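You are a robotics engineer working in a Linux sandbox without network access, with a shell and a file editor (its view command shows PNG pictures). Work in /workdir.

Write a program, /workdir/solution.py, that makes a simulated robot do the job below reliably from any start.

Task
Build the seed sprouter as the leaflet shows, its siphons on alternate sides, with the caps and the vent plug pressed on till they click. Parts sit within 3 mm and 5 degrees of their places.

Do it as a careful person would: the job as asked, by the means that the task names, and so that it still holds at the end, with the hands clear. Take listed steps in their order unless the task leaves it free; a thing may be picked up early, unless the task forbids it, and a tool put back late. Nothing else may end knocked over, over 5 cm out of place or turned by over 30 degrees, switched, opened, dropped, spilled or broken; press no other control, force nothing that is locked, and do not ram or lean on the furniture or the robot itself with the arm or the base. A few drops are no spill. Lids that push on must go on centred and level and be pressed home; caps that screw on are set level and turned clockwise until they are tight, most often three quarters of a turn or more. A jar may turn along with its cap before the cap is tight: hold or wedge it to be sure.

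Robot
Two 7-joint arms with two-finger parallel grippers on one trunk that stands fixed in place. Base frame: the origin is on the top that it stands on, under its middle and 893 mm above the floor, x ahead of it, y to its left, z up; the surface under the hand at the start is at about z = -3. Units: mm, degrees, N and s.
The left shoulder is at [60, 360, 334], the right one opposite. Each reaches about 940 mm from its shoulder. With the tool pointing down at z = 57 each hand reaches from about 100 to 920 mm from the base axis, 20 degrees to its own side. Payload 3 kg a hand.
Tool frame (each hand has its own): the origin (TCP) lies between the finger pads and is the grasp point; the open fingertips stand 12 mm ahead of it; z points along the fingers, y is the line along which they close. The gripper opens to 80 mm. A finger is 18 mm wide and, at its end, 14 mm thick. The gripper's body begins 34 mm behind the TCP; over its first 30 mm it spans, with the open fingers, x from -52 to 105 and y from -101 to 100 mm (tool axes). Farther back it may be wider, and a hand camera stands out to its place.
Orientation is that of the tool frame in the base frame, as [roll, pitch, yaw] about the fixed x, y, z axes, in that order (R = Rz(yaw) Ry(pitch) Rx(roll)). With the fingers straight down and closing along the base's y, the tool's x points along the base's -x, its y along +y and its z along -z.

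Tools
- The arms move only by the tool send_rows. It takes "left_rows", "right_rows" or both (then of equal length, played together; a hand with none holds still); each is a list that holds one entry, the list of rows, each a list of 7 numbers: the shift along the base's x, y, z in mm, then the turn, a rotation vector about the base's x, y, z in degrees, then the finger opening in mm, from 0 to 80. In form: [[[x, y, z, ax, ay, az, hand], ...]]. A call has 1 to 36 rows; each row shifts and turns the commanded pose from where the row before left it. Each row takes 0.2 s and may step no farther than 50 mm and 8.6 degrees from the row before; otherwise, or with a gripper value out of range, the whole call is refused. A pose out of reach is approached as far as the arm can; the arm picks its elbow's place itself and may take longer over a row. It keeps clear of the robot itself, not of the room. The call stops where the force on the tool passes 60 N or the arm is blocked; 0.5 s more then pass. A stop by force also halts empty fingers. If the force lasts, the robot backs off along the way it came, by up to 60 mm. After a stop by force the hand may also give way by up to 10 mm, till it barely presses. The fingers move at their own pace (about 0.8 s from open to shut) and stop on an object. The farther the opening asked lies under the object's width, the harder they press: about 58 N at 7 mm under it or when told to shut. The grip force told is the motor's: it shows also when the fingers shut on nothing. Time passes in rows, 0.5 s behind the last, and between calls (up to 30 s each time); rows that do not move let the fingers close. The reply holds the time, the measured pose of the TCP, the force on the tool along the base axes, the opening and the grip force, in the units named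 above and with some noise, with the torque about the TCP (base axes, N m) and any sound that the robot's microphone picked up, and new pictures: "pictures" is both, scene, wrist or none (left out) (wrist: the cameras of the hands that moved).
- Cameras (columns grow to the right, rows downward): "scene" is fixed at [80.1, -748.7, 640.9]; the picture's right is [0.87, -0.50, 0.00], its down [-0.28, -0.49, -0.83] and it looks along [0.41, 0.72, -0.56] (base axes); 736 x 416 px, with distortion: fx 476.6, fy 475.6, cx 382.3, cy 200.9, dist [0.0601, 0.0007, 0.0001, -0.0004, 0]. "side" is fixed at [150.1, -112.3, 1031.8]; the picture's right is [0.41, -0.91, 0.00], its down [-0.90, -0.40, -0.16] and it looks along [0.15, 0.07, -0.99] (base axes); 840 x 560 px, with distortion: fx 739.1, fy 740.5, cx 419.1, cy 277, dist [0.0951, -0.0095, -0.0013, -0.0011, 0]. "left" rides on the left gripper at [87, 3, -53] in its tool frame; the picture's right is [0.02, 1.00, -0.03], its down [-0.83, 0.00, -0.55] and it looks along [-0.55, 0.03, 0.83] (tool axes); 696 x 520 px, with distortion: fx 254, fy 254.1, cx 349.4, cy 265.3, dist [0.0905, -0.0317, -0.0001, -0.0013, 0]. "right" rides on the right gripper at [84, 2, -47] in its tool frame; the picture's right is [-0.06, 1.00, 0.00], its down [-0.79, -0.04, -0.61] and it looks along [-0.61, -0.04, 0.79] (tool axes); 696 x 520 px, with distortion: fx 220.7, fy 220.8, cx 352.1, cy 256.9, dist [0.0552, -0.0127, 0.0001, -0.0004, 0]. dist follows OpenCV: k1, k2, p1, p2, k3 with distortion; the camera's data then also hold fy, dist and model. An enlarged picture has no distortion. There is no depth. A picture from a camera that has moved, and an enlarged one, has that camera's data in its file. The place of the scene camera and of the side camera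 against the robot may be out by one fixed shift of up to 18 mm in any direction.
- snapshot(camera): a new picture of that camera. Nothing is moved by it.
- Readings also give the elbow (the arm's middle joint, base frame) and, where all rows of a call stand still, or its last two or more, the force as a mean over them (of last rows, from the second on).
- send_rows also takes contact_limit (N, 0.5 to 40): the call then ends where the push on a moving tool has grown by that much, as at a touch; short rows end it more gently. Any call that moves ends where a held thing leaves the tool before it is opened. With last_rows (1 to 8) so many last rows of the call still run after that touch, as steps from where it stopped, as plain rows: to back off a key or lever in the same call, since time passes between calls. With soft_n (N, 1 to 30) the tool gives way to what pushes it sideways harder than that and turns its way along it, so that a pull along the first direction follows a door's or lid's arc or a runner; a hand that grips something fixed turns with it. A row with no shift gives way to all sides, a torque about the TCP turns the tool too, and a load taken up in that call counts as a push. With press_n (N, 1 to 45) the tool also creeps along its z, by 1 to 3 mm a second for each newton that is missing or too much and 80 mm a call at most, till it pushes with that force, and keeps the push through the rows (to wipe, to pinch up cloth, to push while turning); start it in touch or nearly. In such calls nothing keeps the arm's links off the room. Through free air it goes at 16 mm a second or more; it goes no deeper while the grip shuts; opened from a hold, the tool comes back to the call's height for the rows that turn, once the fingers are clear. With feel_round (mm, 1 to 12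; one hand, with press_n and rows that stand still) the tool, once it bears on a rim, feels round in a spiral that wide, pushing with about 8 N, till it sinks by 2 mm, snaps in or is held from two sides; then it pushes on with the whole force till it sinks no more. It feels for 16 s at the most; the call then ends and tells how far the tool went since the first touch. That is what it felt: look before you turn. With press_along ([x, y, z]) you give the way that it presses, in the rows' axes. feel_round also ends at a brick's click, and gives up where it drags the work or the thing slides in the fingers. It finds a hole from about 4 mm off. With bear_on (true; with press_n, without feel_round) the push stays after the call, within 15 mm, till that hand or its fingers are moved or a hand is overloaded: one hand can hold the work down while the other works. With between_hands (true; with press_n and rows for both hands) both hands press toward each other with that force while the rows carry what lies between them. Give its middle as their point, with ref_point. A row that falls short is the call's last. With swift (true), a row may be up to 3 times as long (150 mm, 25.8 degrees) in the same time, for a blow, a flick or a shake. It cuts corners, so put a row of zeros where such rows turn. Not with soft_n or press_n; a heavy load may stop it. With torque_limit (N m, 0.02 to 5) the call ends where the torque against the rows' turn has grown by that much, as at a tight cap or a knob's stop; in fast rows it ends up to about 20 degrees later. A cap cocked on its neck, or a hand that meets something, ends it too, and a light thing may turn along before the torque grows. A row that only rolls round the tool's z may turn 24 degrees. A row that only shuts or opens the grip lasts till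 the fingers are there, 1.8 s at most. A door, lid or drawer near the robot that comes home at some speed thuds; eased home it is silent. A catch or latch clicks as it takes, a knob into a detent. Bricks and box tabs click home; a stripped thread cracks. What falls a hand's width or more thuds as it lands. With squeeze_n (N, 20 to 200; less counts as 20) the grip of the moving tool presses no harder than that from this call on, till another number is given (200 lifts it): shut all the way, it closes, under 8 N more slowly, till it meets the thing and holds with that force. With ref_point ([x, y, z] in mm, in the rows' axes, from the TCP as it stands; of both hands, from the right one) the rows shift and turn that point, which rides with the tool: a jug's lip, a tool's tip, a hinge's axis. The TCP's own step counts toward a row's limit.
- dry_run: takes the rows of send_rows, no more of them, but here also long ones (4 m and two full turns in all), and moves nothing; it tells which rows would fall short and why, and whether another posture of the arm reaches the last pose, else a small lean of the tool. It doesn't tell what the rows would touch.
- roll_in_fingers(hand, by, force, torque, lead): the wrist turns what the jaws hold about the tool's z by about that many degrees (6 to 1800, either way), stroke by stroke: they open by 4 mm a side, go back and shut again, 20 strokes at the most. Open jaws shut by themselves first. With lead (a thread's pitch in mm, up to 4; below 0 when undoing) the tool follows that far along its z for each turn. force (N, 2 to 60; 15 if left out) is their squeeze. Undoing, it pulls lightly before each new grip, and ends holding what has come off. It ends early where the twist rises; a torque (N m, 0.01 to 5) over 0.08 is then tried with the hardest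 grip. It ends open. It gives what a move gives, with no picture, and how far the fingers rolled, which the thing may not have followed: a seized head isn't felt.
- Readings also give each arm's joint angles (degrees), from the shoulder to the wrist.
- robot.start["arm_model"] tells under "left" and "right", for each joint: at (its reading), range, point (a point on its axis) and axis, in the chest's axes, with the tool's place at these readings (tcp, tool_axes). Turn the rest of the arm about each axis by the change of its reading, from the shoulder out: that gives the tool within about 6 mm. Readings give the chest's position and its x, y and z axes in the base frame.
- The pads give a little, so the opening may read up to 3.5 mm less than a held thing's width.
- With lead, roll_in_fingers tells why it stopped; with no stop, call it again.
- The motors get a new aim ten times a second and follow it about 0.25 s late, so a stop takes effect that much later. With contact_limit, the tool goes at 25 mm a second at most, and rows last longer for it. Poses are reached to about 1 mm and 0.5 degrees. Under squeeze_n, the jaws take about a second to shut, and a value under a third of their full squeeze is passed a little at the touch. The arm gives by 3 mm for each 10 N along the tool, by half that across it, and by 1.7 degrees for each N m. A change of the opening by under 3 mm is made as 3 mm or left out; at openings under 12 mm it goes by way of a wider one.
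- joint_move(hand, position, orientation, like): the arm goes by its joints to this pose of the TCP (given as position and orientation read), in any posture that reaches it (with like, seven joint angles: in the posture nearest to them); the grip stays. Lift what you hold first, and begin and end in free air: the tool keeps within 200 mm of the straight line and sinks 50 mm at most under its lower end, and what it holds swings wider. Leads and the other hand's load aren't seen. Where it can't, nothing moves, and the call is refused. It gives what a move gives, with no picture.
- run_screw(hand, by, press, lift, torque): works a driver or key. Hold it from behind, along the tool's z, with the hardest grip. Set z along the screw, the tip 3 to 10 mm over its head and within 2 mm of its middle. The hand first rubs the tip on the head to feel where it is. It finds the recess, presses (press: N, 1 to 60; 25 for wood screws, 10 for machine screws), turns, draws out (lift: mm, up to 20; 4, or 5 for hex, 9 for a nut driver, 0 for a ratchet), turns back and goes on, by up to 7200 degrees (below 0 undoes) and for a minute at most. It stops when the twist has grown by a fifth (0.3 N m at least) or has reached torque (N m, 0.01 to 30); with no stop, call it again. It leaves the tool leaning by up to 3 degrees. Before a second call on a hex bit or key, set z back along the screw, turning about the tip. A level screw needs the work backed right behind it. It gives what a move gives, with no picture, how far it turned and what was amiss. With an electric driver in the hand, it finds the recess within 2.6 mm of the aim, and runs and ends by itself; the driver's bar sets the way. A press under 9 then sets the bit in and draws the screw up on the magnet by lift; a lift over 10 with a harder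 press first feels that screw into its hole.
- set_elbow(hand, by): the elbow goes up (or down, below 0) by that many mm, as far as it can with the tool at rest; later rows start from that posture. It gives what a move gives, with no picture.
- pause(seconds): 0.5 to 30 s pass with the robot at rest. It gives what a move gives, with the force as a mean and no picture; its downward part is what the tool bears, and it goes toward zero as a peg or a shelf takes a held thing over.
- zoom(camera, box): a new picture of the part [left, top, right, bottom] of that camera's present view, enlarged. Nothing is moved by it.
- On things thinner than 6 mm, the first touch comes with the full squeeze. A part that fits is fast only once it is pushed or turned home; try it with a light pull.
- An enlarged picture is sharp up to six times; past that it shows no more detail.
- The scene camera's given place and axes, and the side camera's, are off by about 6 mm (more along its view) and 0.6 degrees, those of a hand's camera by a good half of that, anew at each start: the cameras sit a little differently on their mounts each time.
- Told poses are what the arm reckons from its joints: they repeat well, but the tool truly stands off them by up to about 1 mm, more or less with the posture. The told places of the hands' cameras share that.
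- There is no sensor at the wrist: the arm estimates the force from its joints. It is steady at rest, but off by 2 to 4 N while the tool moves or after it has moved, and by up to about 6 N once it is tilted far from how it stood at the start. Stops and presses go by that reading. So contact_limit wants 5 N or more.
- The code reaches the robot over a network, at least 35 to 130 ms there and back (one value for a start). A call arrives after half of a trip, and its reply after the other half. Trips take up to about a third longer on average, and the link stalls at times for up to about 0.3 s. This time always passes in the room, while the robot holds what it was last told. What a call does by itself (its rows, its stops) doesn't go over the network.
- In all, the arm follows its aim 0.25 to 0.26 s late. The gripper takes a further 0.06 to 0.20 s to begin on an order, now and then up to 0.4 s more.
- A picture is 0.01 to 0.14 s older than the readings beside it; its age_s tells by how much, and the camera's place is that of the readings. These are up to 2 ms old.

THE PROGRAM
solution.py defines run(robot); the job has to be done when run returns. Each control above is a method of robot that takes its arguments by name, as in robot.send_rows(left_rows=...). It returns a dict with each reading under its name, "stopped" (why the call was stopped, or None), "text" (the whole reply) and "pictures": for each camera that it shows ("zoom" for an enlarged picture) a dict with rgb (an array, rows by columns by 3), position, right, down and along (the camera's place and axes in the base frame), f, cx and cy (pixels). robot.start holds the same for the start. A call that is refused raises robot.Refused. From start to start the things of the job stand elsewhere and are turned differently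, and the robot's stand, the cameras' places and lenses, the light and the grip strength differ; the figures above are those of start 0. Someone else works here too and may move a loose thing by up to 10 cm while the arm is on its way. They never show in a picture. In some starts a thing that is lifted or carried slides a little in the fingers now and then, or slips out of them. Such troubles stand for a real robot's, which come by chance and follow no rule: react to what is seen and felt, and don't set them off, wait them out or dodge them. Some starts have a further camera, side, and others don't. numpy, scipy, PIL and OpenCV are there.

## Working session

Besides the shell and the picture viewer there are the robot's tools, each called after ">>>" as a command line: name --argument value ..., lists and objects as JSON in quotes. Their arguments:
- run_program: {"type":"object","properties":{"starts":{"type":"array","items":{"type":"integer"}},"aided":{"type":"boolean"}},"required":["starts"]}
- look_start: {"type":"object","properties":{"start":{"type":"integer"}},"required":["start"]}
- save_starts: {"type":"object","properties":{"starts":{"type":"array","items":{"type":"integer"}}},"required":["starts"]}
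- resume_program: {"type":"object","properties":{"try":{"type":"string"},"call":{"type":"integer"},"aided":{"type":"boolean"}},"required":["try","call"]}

Start 0 reads:
clock: 0.0
left_position: [589.3, 207.3, 353.7]
left_orientation: [-180.0, 0.1, -179.9]
left_force: [0.0, 0.0, 0.0]
left_torque: [0.0, 0.0, 0.0]
left_grip_width: 79.9
left_gripper_force: 0.1
left_joint angles: [9.7, -0.3, 6.4, 115.7, 0.0, 64.6, 16.2]
left_elbow: [137.0, 337.0, 651.1]
right_position: [623.2, -310.2, 281.6]
right_orientation: [-180.0, -0.1, -179.9]
right_force: [0.0, 0.0, 0.0]
right_torque: [0.0, 0.0, 0.0]
right_grip_width: 79.9
right_gripper_force: 0.0
right_joint angles: [4.9, 6.0, 0.1, 118.8, 0.0, 55.3, 4.9]
right_elbow: [174.8, -349.9, 640.1]
chest position: [-0.0, 0.1, 334.1]
chest axes: [[1.0, 0.0005, 0.0], [-0.0005, 1.0, 0.0], [0.0, 0.0, 1.0]]
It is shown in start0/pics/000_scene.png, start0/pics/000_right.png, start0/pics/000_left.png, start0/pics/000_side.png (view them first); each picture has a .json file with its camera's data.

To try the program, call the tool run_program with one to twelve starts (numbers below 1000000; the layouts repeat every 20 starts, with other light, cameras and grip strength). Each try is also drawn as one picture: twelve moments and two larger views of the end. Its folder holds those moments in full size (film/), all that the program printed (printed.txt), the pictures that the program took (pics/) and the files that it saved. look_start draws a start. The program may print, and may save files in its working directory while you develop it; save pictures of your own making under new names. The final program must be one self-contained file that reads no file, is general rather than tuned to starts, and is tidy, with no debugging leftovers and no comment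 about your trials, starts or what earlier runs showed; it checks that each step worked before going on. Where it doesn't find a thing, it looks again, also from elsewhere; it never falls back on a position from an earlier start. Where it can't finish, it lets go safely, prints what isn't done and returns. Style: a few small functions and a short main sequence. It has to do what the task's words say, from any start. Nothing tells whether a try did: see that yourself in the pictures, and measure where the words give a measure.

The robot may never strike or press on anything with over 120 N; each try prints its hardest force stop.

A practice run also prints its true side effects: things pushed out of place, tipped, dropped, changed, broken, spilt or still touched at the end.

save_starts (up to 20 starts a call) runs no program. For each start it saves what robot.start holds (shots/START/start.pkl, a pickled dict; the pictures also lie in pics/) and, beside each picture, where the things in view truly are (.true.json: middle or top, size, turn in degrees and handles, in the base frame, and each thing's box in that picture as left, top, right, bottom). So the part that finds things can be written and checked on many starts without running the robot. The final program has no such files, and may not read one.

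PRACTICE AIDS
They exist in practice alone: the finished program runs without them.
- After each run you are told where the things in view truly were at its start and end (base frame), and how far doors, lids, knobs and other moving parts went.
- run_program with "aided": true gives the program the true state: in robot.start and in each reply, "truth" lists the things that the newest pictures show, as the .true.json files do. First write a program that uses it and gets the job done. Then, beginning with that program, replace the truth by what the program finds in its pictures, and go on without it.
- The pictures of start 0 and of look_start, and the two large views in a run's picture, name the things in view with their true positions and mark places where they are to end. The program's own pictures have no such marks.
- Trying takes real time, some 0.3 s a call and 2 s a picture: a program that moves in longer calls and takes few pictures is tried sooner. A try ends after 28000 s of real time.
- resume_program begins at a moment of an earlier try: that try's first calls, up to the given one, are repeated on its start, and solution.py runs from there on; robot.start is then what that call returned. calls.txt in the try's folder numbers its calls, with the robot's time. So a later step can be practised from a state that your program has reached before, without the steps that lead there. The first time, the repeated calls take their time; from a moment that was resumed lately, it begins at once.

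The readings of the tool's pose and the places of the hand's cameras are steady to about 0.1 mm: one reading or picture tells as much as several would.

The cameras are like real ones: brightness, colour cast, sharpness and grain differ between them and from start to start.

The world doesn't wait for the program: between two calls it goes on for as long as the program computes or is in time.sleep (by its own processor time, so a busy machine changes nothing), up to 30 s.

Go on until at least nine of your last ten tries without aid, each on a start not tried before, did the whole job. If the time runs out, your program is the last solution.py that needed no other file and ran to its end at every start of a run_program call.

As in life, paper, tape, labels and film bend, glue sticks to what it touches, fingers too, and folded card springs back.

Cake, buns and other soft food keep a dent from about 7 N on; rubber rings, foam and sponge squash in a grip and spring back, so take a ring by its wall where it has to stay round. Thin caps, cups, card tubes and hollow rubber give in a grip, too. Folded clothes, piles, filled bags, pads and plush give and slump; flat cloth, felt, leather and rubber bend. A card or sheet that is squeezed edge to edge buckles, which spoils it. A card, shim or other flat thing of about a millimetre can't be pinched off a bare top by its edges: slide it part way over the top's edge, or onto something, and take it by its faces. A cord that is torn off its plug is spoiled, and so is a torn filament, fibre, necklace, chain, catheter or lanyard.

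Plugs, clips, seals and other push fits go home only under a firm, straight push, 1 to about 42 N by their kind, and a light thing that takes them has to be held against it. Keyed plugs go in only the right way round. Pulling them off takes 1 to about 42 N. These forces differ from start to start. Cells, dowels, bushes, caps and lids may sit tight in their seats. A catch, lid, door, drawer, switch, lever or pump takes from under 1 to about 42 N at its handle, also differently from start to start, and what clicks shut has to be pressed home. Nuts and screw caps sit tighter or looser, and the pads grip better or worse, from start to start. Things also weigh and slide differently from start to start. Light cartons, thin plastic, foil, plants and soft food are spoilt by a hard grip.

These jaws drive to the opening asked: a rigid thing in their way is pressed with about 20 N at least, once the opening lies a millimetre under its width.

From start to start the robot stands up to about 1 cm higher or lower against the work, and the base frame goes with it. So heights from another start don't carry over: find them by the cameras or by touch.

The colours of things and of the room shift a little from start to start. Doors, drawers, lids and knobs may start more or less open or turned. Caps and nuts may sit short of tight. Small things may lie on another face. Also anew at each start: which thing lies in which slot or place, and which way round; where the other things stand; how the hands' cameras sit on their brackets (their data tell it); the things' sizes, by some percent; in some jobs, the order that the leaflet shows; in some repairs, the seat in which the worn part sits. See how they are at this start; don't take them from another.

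```bash
cd /workdir; ls -R . | head -50; cat start0/pics/*.json
```

```text
.:
pics
start0

./pics:

./start0:
pics

./start0/pics:
000_left.json
000_left.png
000_right.json
000_right.png
000_scene.json
000_scene.png
000_side.json
000_side.png
{"position": [502.3, 210.0, 406.7], "right": [-0.0189, 0.9995, 0.026], "down": [0.8337, 0.0014, 0.5522], "along": [0.5519, 0.0321, -0.8333], "f": 254.0, "cx": 349.4, "cy": 265.3, "fy": 254.1, "dist": [0.0905, -0.0317, -0.0001, -0.0013, 0], "model": "radial", "age_s": 0.111}{"position": [539.5, -307.4, 329.1], "right": [0.0539, 0.9985, -0.0021], "down": [0.7919, -0.0415, 0.6092], "along": [0.6082, -0.0345, -0.793], "f": 220.7, "cx": 352.1, "cy": 256.9, "fy": 220.8, "dist": [0.0552, -0.0127, 0.0001, -0.0004, 0], "model": "radial", "age_s": 0.109}{"position": [80.1, -748.7, 640.9], "right": [0.8675, -0.4974, 0.0], "down": [-0.2808, -0.4899, -0.8253], "along": [0.4105, 0.716, -0.5647], "f": 476.6, "cx": 382.3, "cy": 200.9, "fy": 475.6, "dist": [0.0601, 0.0007, 0.0001, -0.0004, 0], "model": "radial", "age_s": 0.107}{"position": [150.1, -112.3, 1031.8], "right": [0.4071, -0.9134, 0.0], "down": [-0.9016, -0.4019, -0.1602], "along": [0.1463, 0.0652, -0.9871], "f": 739.1, "cx": 419.1, "cy": 277.0, "fy": 740.5, "dist": [0.0951, -0.0095, -0.0013, -0.0011, 0], "model": "radial", "age_s": 0.093}
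```

View /workdir/start0/pics/000_scene.png

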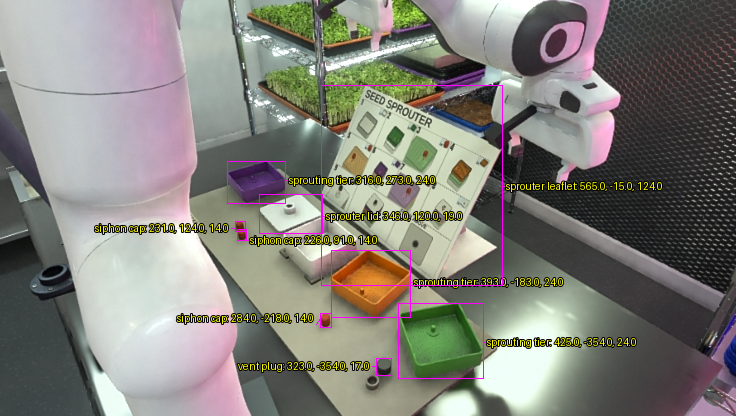

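View /workdir/start0/pics/000_side.png

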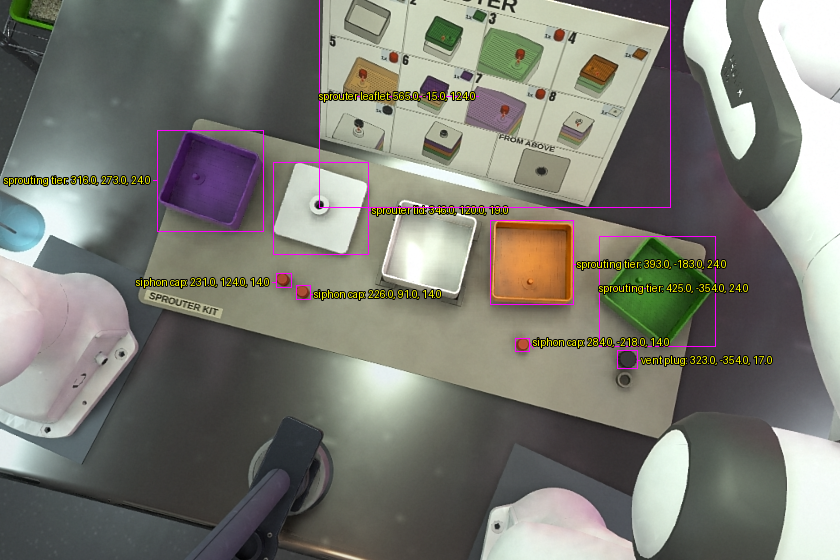

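View /workdir/start0/pics/000_left.png

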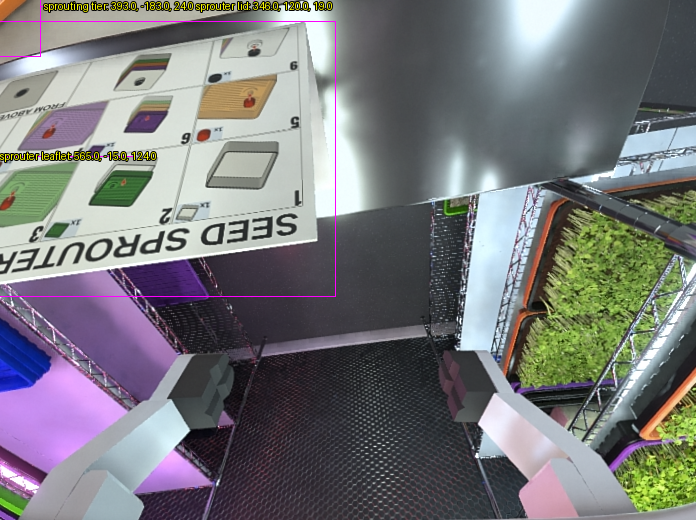

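View /workdir/start0/pics/000_right.png

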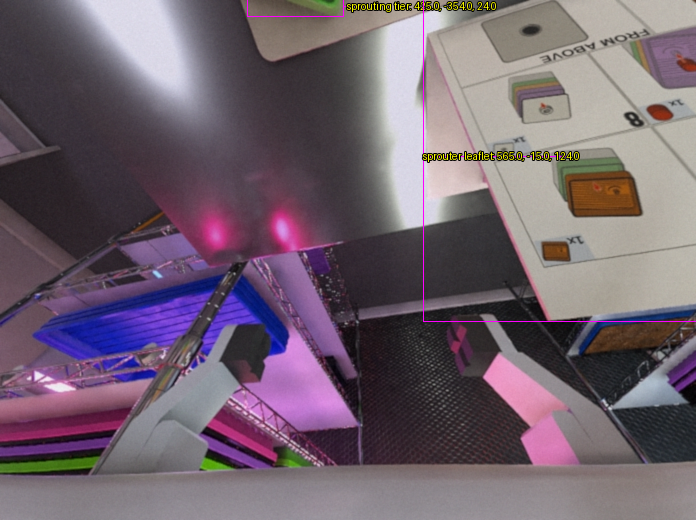

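>>> save_starts --starts '[0,1,2,3,4,5,6,7,8,9,10,11,12,13,14,15,16,17,18,19]'

```text
shots/0: start.pkl, pics/000_scene.true.json, pics/000_right.true.json, pics/000_left.true.json, pics/000_side.true.json
shots/1: start.pkl, pics/000_scene.true.json, pics/000_right.true.json, pics/000_left.true.json, pics/000_side.true.json
shots/2: start.pkl, pics/000_scene.true.json, pics/000_right.true.json, pics/000_left.true.json, pics/000_side.true.json
shots/3: start.pkl, pics/000_scene.true.json, pics/000_right.true.json, pics/000_left.true.json, pics/000_side.true.json
shots/4: start.pkl, pics/000_scene.true.json, pics/000_right.true.json, pics/000_left.true.json, pics/000_side.true.json
shots/5: start.pkl, pics/000_scene.true.json, pics/000_right.true.json, pics/000_left.true.json, pics/000_side.true.json
shots/6: start.pkl, pics/000_scene.true.json, pics/000_right.true.json, pics/000_left.true.json, pics/000_side.true.json
shots/7: start.pkl, pics/000_scene.true.json, pics/000_right.true.json, pics/000_left.true.json, pics/000_side.true.json
shots/8: start.pkl, pics/000_scene.true.json, pics/000_right.true.json, pics/000_left.true.json, pics/000_side.true.json
shots/9: start.pkl, pics/000_scene.true.json, pics/000_right.true.json, pics/000_left.true.json, pics/000_side.true.json
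shots/10: start.pkl, pics/000_scene.true.json, pics/000_right.true.json, pics/000_left.true.json, pics/000_side.true.json
shots/11: start.pkl, pics/000_scene.true.json, pics/000_right.true.json, pics/000_left.true.json, pics/000_side.true.json
shots/12: start.pkl, pics/000_scene.true.json, pics/000_right.true.json, pics/000_left.true.json, pics/000_side.true.json
shots/13: start.pkl, pics/000_scene.true.json, pics/000_right.true.json, pics/000_left.true.json, pics/000_side.true.json
shots/14: start.pkl, pics/000_scene.true.json, pics/000_right.true.json, pics/000_left.true.json, pics/000_side.true.json
shots/15: start.pkl, pics/000_scene.true.json, pics/000_right.true.json, pics/000_left.true.json, pics/000_side.true.json
shots/16: start.pkl, pics/000_scene.true.json, pics/000_right.true.json, pics/000_left.true.json, pics/000_side.true.json
shots/17: start.pkl, pics/000_scene.true.json, pics/000_right.true.json, pics/000_left.true.json, pics/000_side.true.json
shots/18: start.pkl, pics/000_scene.true.json, pics/000_right.true.json, pics/000_left.true.json, pics/000_side.true.json
shots/19: start.pkl, pics/000_scene.true.json, pics/000_right.true.json, pics/000_left.true.json, pics/000_side.true.json
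```

```bash
cd /workdir; ls -R shots | head -40; cat shots/0/pics/*side.true.json; nproc; free -g; python3 -c "import cv2,scipy,numpy;print(cv2.__version__,scipy.__version__,numpy.__version__)"; pip list 2>/dev/null
```

```text
shots:
0
1
10
11
12
13
14
15
16
17
18
19
2
3
4
5
6
7
8
9

shots/0:
pics
start.pkl

shots/0/pics:
000_left.json
000_left.png
000_left.true.json
000_right.json
000_right.png
000_right.true.json
000_scene.json
000_scene.png
000_scene.true.json
000_side.json
000_side.png
000_side.true.json

{"time_s": 0.0, "things": [{"name": "sprouting tier", "centre": [425.0, -354.0, 24.0], "size": [110.0, 110.0, 37.0], "yaw": 74.0, "tilt": 0, "foot_top_z": [5.0, 42.0], "box": [599, 236, 715, 346]}, {"name": "sprouting tier", "centre": [393.0, -183.0, 24.0], "size": [110.0, 110.0, 37.0], "yaw": -159.0, "tilt": 0, "foot_top_z": [5.0, 42.0], "box": [490, 220, 573, 304]}, {"name": "sprouting tier", "centre": [316.0, 273.0, 24.0], "size": [110.0, 110.0, 37.0], "yaw": 95.0, "tilt": 0, "foot_top_z": [5.0, 42.0], "box": [157, 130, 263, 231]}, {"name": "sprouter lid", "centre": [346.0, 120.0, 19.0], "size": [108.0, 108.0, 27.0], "yaw": -173.0, "tilt": 0, "foot_top_z": [5.0, 32.0], "box": [273, 162, 368, 254]}, {"name": "siphon cap", "centre": [231.0, 124.0, 14.0], "size": [17.0, 17.0, 18.0], "yaw": 105.0, "tilt": 0, "foot_top_z": [5.0, 23.0], "box": [276, 273, 291, 287]}, {"name": "siphon cap", "centre": [226.0, 91.0, 14.0], "size": [17.0, 17.0, 18.0], "yaw": 44.0, "tilt": 0, "foot_top_z": [5.0, 23.0], "box": [296, 285, 310, 299]}, {"name": "siphon cap", "centre": [284.0, -218.0, 14.0], "size": [17.0, 17.0, 18.0], "yaw": -168.0, "tilt": 0, "foot_top_z": [5.0, 23.0], "box": [515, 338, 529, 351]}, {"name": "vent plug", "centre": [323.0, -354.0, 17.0], "size": [24.0, 24.0, 22.0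], "yaw": 9.0, "tilt": 0, "foot_top_z": [5.0, 28.0], "box": [617, 350, 637, 368]}, {"name": "sprouter leaflet", "centre": [565.0, -15.0, 124.0], "size": [402.0, 184.0, 254.0], "yaw": -81.0, "tilt": 0, "foot_top_z": [-3.0, 251.0], "box": [319, -10, 670, 207]}]}2
               total        used        free      shared  buff/cache   available
Mem:               3           0           3           0           0           3
Swap:              0           0           0
4.12.0 1.16.1 2.3.5
```

```bash
cd /workdir; cat > /tmp/a.py <<'E'
import pickle,json,glob
for s in range(20):
    d=pickle.load(open(f'shots/{s}/start.pkl','rb'))
    if s==0:
        print({k:(v if k not in('pictures',) else list(v)) for k,v in d.items()})
        print({k:(v if k!='rgb' else v.shape) for k,v in d['pictures']['left'].items()})
    print('==',s,d['left_position'],d['right_position'],d['chest position'],[(k,v['position'],v['rgb'].shape[:2],v['f']) for k,v in d['pictures'].items()])
    seen=set()
    for f in glob.glob(f'shots/{s}/pics/*.true.json'):
        for t in json.load(open(f))['things']:
            k=(t['name'],tuple(t['centre']),tuple(t['size']),t['yaw'],t['tilt'],tuple(t['foot_top_z']), str({a:b for a,b in t.items() if a not in 'name centre size yaw tilt foot_top_z box'.split()}))
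            seen.add(k)
    for k in sorted(seen): print('  ',*k)
E
python3 /tmp/a.py | cut -c1-5000 | head -120
```

```text
{'stopped': None, 'text': 'clock: 0.0\nleft_position: [589.3, 207.3, 353.7]\nleft_orientation: [-180.0, 0.1, -179.9]\nleft_force: [0.0, 0.0, 0.0]\nleft_torque: [0.0, 0.0, 0.0]\nleft_grip_width: 79.9\nleft_gripper_force: 0.1\nleft_joint angles: [9.7, -0.3, 6.4, 115.7, 0.0, 64.6, 16.2]\nleft_elbow: [137.0, 337.0, 651.1]\nright_position: [623.2, -310.2, 281.6]\nright_orientation: [-180.0, -0.1, -179.9]\nright_force: [0.0, 0.0, 0.0]\nright_torque: [0.0, 0.0, 0.0]\nright_grip_width: 79.9\nright_gripper_force: 0.0\nright_joint angles: [4.9, 6.0, 0.1, 118.8, 0.0, 55.3, 4.9]\nright_elbow: [174.8, -349.9, 640.1]\nchest position: [-0.0, 0.1, 334.1]\nchest axes: [[1.0, 0.0005, 0.0], [-0.0005, 1.0, 0.0], [0.0, 0.0, 1.0]]', 'clock': 0.0, 'left_position': [589.3, 207.3, 353.7], 'left_orientation': [-180.0, 0.1, -179.9], 'left_force': [0.0, 0.0, 0.0], 'left_torque': [0.0, 0.0, 0.0], 'left_grip_width': 79.9, 'left_gripper_force': 0.1, 'left_joint angles': [9.7, -0.3, 6.4, 115.7, 0.0, 64.6, 16.2], 'left_elbow': [137.0, 337.0, 651.1], 'right_position': [623.2, -310.2, 281.6], 'right_orientation': [-180.0, -0.1, -179.9], 'right_force': [0.0, 0.0, 0.0], 'right_torque': [0.0, 0.0, 0.0], 'right_grip_width': 79.9, 'right_gripper_force': 0.0, 'right_joint angles': [4.9, 6.0, 0.1, 118.8, 0.0, 55.3, 4.9], 'right_elbow': [174.8, -349.9, 640.1], 'chest position': [-0.0, 0.1, 334.1], 'chest axes': [[1.0, 0.0005, 0.0], [-0.0005, 1.0, 0.0], [0.0, 0.0, 1.0]], 'pictures': ['scene', 'right', 'left', 'side'], 'arm_model': {'left': {'at': [9.68, -0.34, 6.44, 115.68, -0.03, 64.61, 16.16], 'range': [[-164.0, 164.0], [-99.0, 99.0], [-164.0, 164.0], [6.0, 174.0], [-164.0, 164.0], [-33.0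, 179.0], [-209.0, 119.0]], 'point': [[60.0, 360.0, 0.0], [60.0, 360.0, 0.0], [58.2, 360.3, 316.0], [137.4, 337.4, 316.5], [504.8, 231.3, 226.7], [504.8, 231.3, 226.7], [589.4, 206.9, 119.8]], 'axis': [[0.0, 0.0, -1.0], [0.1681, 0.9858, 0.0], [0.0058, -0.001, -1.0], [0.2776, 0.9607, 0.0007], [-0.8683, 0.2507, 0.428], [0.2779, 0.9606, 0.0012], [-0.0013, -0.0008, 1.0]], 'slides': [False, False, False, False, False, False, False], 'tcp': [589.6, 207.0, 19.8], 'tool_axes': [[-1.0, -0.0004, -0.0013], [-0.0004, 1.0, 0.0008], [0.0013, 0.0008, -1.0]]}, 'right': {'at': [4.9, 5.95, 0.12, 118.77, -0.01, 55.34, 4.92], 'range': [[-164.0, 164.0], [-99.0, 99.0], [-164.0, 164.0], [6.0, 174.0], [-164.0, 164.0], [-33.0, 179.0], [-209.0, 119.0]], 'point': [[60.0, -360.0, 0.0], [60.0, -360.0, 0.0], [92.7, -357.2, 314.3], [174.4, -350.0, 305.8], [535.6, -318.3, 154.9], [535.6, -318.3, 154.9], [623.2, -310.6, 47.8]], 'axis': [[0.0, 0.0, 1.0], [-0.0854, 0.9964, 0.0], [0.1034, 0.0089, 0.9946], [-0.0875, 0.9962, 0.0002], [0.8188, 0.072, -0.5696], [-0.0876, 0.9962, 0.0001], [-0.0011, 0.0, -1.0]], 'slides': [False, False, False, False, False, False, False], 'tcp': [623.1, -310.6, -52.2], 'tool_axes': [[-1.0, -0.0017, 0.0011], [-0.0017, 1.0, 0.0], [-0.0011, 0.0, -1.0]]}}}
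{'position': array([502.3, 210. , 406.7]), 'right': array([-0.0189,  0.9995,  0.026 ]), 'down': array([0.8337, 0.0014, 0.5522]), 'along': array([ 0.5519,  0.0321, -0.8333]), 'f': 254.0, 'cx': 349.4, 'cy': 265.3, 'fy': 254.1, 'dist': array([ 0.0905, -0.0317, -0.0001, -0.0013,  0.    ]), 'model': 'radial', 'age_s': 0.111, 'rgb': (520, 696, 3)}
== 0 [589.3, 207.3, 353.7] [623.2, -310.2, 281.6] [-0.0, 0.1, 334.1] [('scene', array([  80.1, -748.7,  640.9]), (416, 736), 476.6), ('right', array([ 539.5, -307.4,  329.1]), (520, 696), 220.7), ('left', array([502.3, 210. , 406.7]), (520, 696), 254.0), ('side', array([ 150.1, -112.3, 1031.8]), (560, 840), 739.1)]
   siphon cap (226.0, 91.0, 14.0) (17.0, 17.0, 18.0) 44.0 0 (5.0, 23.0) {}
   siphon cap (231.0, 124.0, 14.0) (17.0, 17.0, 18.0) 105.0 0 (5.0, 23.0) {}
   siphon cap (284.0, -218.0, 14.0) (17.0, 17.0, 18.0) -168.0 0 (5.0, 23.0) {}
   sprouter leaflet (565.0, -15.0, 124.0) (402.0, 184.0, 254.0) -81.0 0 (-3.0, 251.0) {}
   sprouter lid (346.0, 120.0, 19.0) (108.0, 108.0, 27.0) -173.0 0 (5.0, 32.0) {}
   sprouting tier (316.0, 273.0, 24.0) (110.0, 110.0, 37.0) 95.0 0 (5.0, 42.0) {}
   sprouting tier (393.0, -183.0, 24.0) (110.0, 110.0, 37.0) -159.0 0 (5.0, 42.0) {}
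   sprouting tier (425.0, -354.0, 24.0) (110.0, 110.0, 37.0) 74.0 0 (5.0, 42.0) {}
   vent plug (323.0, -354.0, 17.0) (24.0, 24.0, 22.0) 9.0 0 (5.0, 28.0) {}
== 1 [549.3, 319.9, 264.4] [597.9, -220.4, 310.0] [0.1, -0.1, 334.0] [('scene', array([159.5, 683.2, 710.6]), (416, 736), 530.6), ('right', array([ 509.3, -221. ,  357.4]), (520, 696), 234.3), ('left', array([459.5, 322.8, 317. ]), (520, 696), 229.8), ('side', array([ 94.5,  77. , 997.7]), (560, 840), 713.2)]
   drip dish (363.0, 30.0, 23.0) (109.0, 109.0, 50.0) -99.0 0 (-2.0, 48.0) {}
   misting bottle (355.0, 602.0, 105.0) (98.0, 72.0, 229.0) 161.0 0 (-10.0, 219.0) {}
   siphon cap (227.0, -118.0, 7.0) (17.0, 17.0, 18.0) 8.0 0 (-2.0, 16.0) {}
   siphon cap (293.0, 187.0, 7.0) (17.0, 17.0, 18.0) 126.0 0 (-2.0, 16.0) {}
   siphon cap (304.0, 231.0, 7.0) (17.0, 17.0, 18.0) 39.0 0 (-2.0, 16.0) {}
   sprouter kit board (334.0, 35.0, 0.0) (753.0, 277.0, 19.0) -99.0 0 (-10.0, 9.0) {}
   sprouter leaflet (594.0, 19.0, 119.0) (408.0, 187.0, 258.0) -98.0 0 (-10.0, 248.0) {}
   sprouter lid (345.0, -268.0, 12.0) (107.0, 107.0, 27.0) 178.0 0 (-2.0, 25.0) {}
   sprouting tier (368.0, -132.0, 17.0) (109.0, 109.0, 37.0) 86.0 0 (-2.0, 35.0) {}
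   sprouting tier (411.0, 169.0, 17.0) (109.0, 109.0, 37.0) -82.0 0 (-2.0, 35.0) {}
   sprouting tier (431.0, 329.0, 17.0) (109.0, 109.0, 37.0) 73.0 0 (-2.0, 35.0) {}
   vent plug (211.0, -251.0, 11.0) (24.0, 24.0, 22.0) -99.0 0 (0.0, 23.0) {}
== 2 [655.7, 122.8, 307.7] [563.2, -340.5, 246.4] [0.2, 0.0, 334.1] [('scene', array([484.3, 614.3, 663.9]), (416, 736), 466.8), ('right', array([ 473.3, -344.7,  297.6]), (520, 696), 262.2), ('left', array([563.6, 121. , 360.3]), (520, 696), 258.0), ('side', array([ 73.4,  82. , 971. ]), (560, 840), 599.4)]
   drip dish (352.0, -55.0, 24.0) (110.0, 110.0, 50.0) -96.0 0 (-1.0, 48.0) {}
   siphon cap (210.0, -214.0, 8.0) (17.0, 17.0, 18.0) -146.0 0 (-1.0, 17.0) {}
   siphon cap (262.0, 114.0, 8.0) (17.0, 17.0, 18.0) 81.0 0 (-1.0, 17.0) {}
   siphon cap (273.0, 172.0, 8.0) (17.0, 17.0, 18.0) -169.0 0 (-1.0, 17.0) {}
   sprouter leaflet (598.0, -100.0, 119.0) (405.0, 186.0, 256.0) -97.0 0 (-9.0, 247.0) {}
   sprouter lid (355.0, -194.0, 12.0) (108.0, 108.0, 27.0) 8.0 0 (-1.0, 26.0) {}
   sprouting tier (346.0, -332.0, 17.0) (110.0, 110.0, 37.0) 179.0 0 (-1.0, 36.0) {}
   sprouting tier (394.0, 84.0, 17.0) (110.0, 110.0, 37.0) -76.0 0 (-1.0, 36.0) {}
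   sprouting tier (422.0, 224.0, 17.0) (110.0, 110.0, 37.0) 17.0 0 (-1.0, 36.0) {}
   vent plug (214.0, -345.0, 12.0) (24.0, 24.0, 22.0) 102.0 0 (1.0, 23.0) {}
== 3 [530.3, 94.2, 308.6] [434.2, -304.4, 245.9] [0.1, 0.1, 333.9] [('scene', array([ 180.6, -804.9,  614.3]), (416, 736), 561.4), ('right', array([ 345.2, -304.2,  294.4]), (520, 696), 227.3), ('left', array([439.6,  92.2, 361.5]), (520, 696), 240.0), ('side', array([ -12.3, -120.2,  995.1]), (560, 840), 753.0)]
   drip dish (342.0, -36.0, 24.0) (108.0, 108.0, 49.0) -77.0 0 (-1.0, 48.0) {}
   siphon cap (191.0, 143.0, 8.0) (17.0, 17.0, 18.0) 97.0 0 (-1.0, 17.0) {}
   siphon cap (213.0, 75.0, 8.0) (17.0, 17.0, 18.0) 17.0 0 (-1.0, 17.0) {}
   siphon cap (278.0, -225.0, 8.0) (17.0, 17.0, 18.0) -60.0 0 (-1.0, 17.0) {}
   sprouter kit board (314.0, -42.0, 0.0) (746.0, 275.0, 19.0) -77.0 0 (-9.0, 10.0) {}
   sprouter leaflet (568.0, -25.0, 118.0) (401.0, 184.0, 253.0) -77.0 0 (-9.0, 244.0) {}
   sprouter lid (297.0, 261.0, 12.0) (106.0, 106.0, 26.0) 93.0 0 (-1.0, 25.0) {}
   sprouting tier (329.0, 125.0, 17.0) (108.0, 108.0, 36.0) 105.0 0 (-1.0, 35.0) {}
   sprouting tier (401.0, -187.0, 17.0) (108.0, 108.0, 36.0) 113.0 0 (-1.0, 35.0) {}
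   sprouting tier (432.0, -335.0, 17.0) (108.0, 108.0, 36.0) -47.0 0 (-1.0, 35.0) {}
   vent plug (294.0, -328.0, 10.0) (24.0, 24.0, 22.0) -68.0 0 (-1.0, 21.0) {}
== 4 [444.1, 503.9, 317.3] [593.7, -70.1, 304.6] [-0.1, 0.0, 333.8] [('scene', array([149.8, 815.8, 696.8]), (416, 736), 572.7), ('right', array([500.2, -73.9, 356.3]), (520, 696), 258.5), ('left', array([350.2, 507.8, 371.3]), (520, 696), 213.5), ('side', array([  58.6,   99. , 1052. ]), (560, 840), 776.8)]Traceback (most recent call last):
  File "/tmp/a.py", line 11, in <module>
    k=(t['name'],tuple(t['centre']),tuple(t['size']),t['yaw'],t['tilt'],tuple(t['foot_top_z']), str({a:b for a,b in t.items() if a not in 'name centre size yaw tilt foot_top_z box'.split()}))
                                          ~^^^^^^^^
KeyError: 'size'
```

```bash
cd /workdir; cat > /tmp/m.py <<'E'
import cv2,numpy as np,sys
def montage(ims,cols,w=None):
    if w: ims=[cv2.resize(i,(w,int(i.shape[0]*w/i.shape[1])),interpolation=cv2.INTER_AREA) for i in ims]
    H=max(i.shape[0] for i in ims);W=max(i.shape[1] for i in ims)
    rows=(len(ims)+cols-1)//cols
    out=np.zeros((rows*H,cols*W,3),np.uint8)
    for k,i in enumerate(ims):
        out[k//cols*H:k//cols*H+i.shape[0],k%cols*W:k%cols*W+i.shape[1]]=i
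    return out
if __name__=='__main__':
    cv2.imwrite(sys.argv[1],montage([cv2.imread(f) for f in sys.argv[4:]],int(sys.argv[2]),int(sys.argv[3])))
E
mkdir -p dev; cp /tmp/m.py dev/m.py
python3 dev/m.py /tmp/sc.png 3 640 $(for i in 1 2 3 4 5 6 7 8 9 10 11 12; do echo shots/$i/pics/000_scene.png; done)
python3 dev/m.py /tmp/sd.png 3 640 $(for i in 1 2 3 4 5 6 7 8 9; do echo shots/$i/pics/000_side.png; done)
```

```text
(no output)
```

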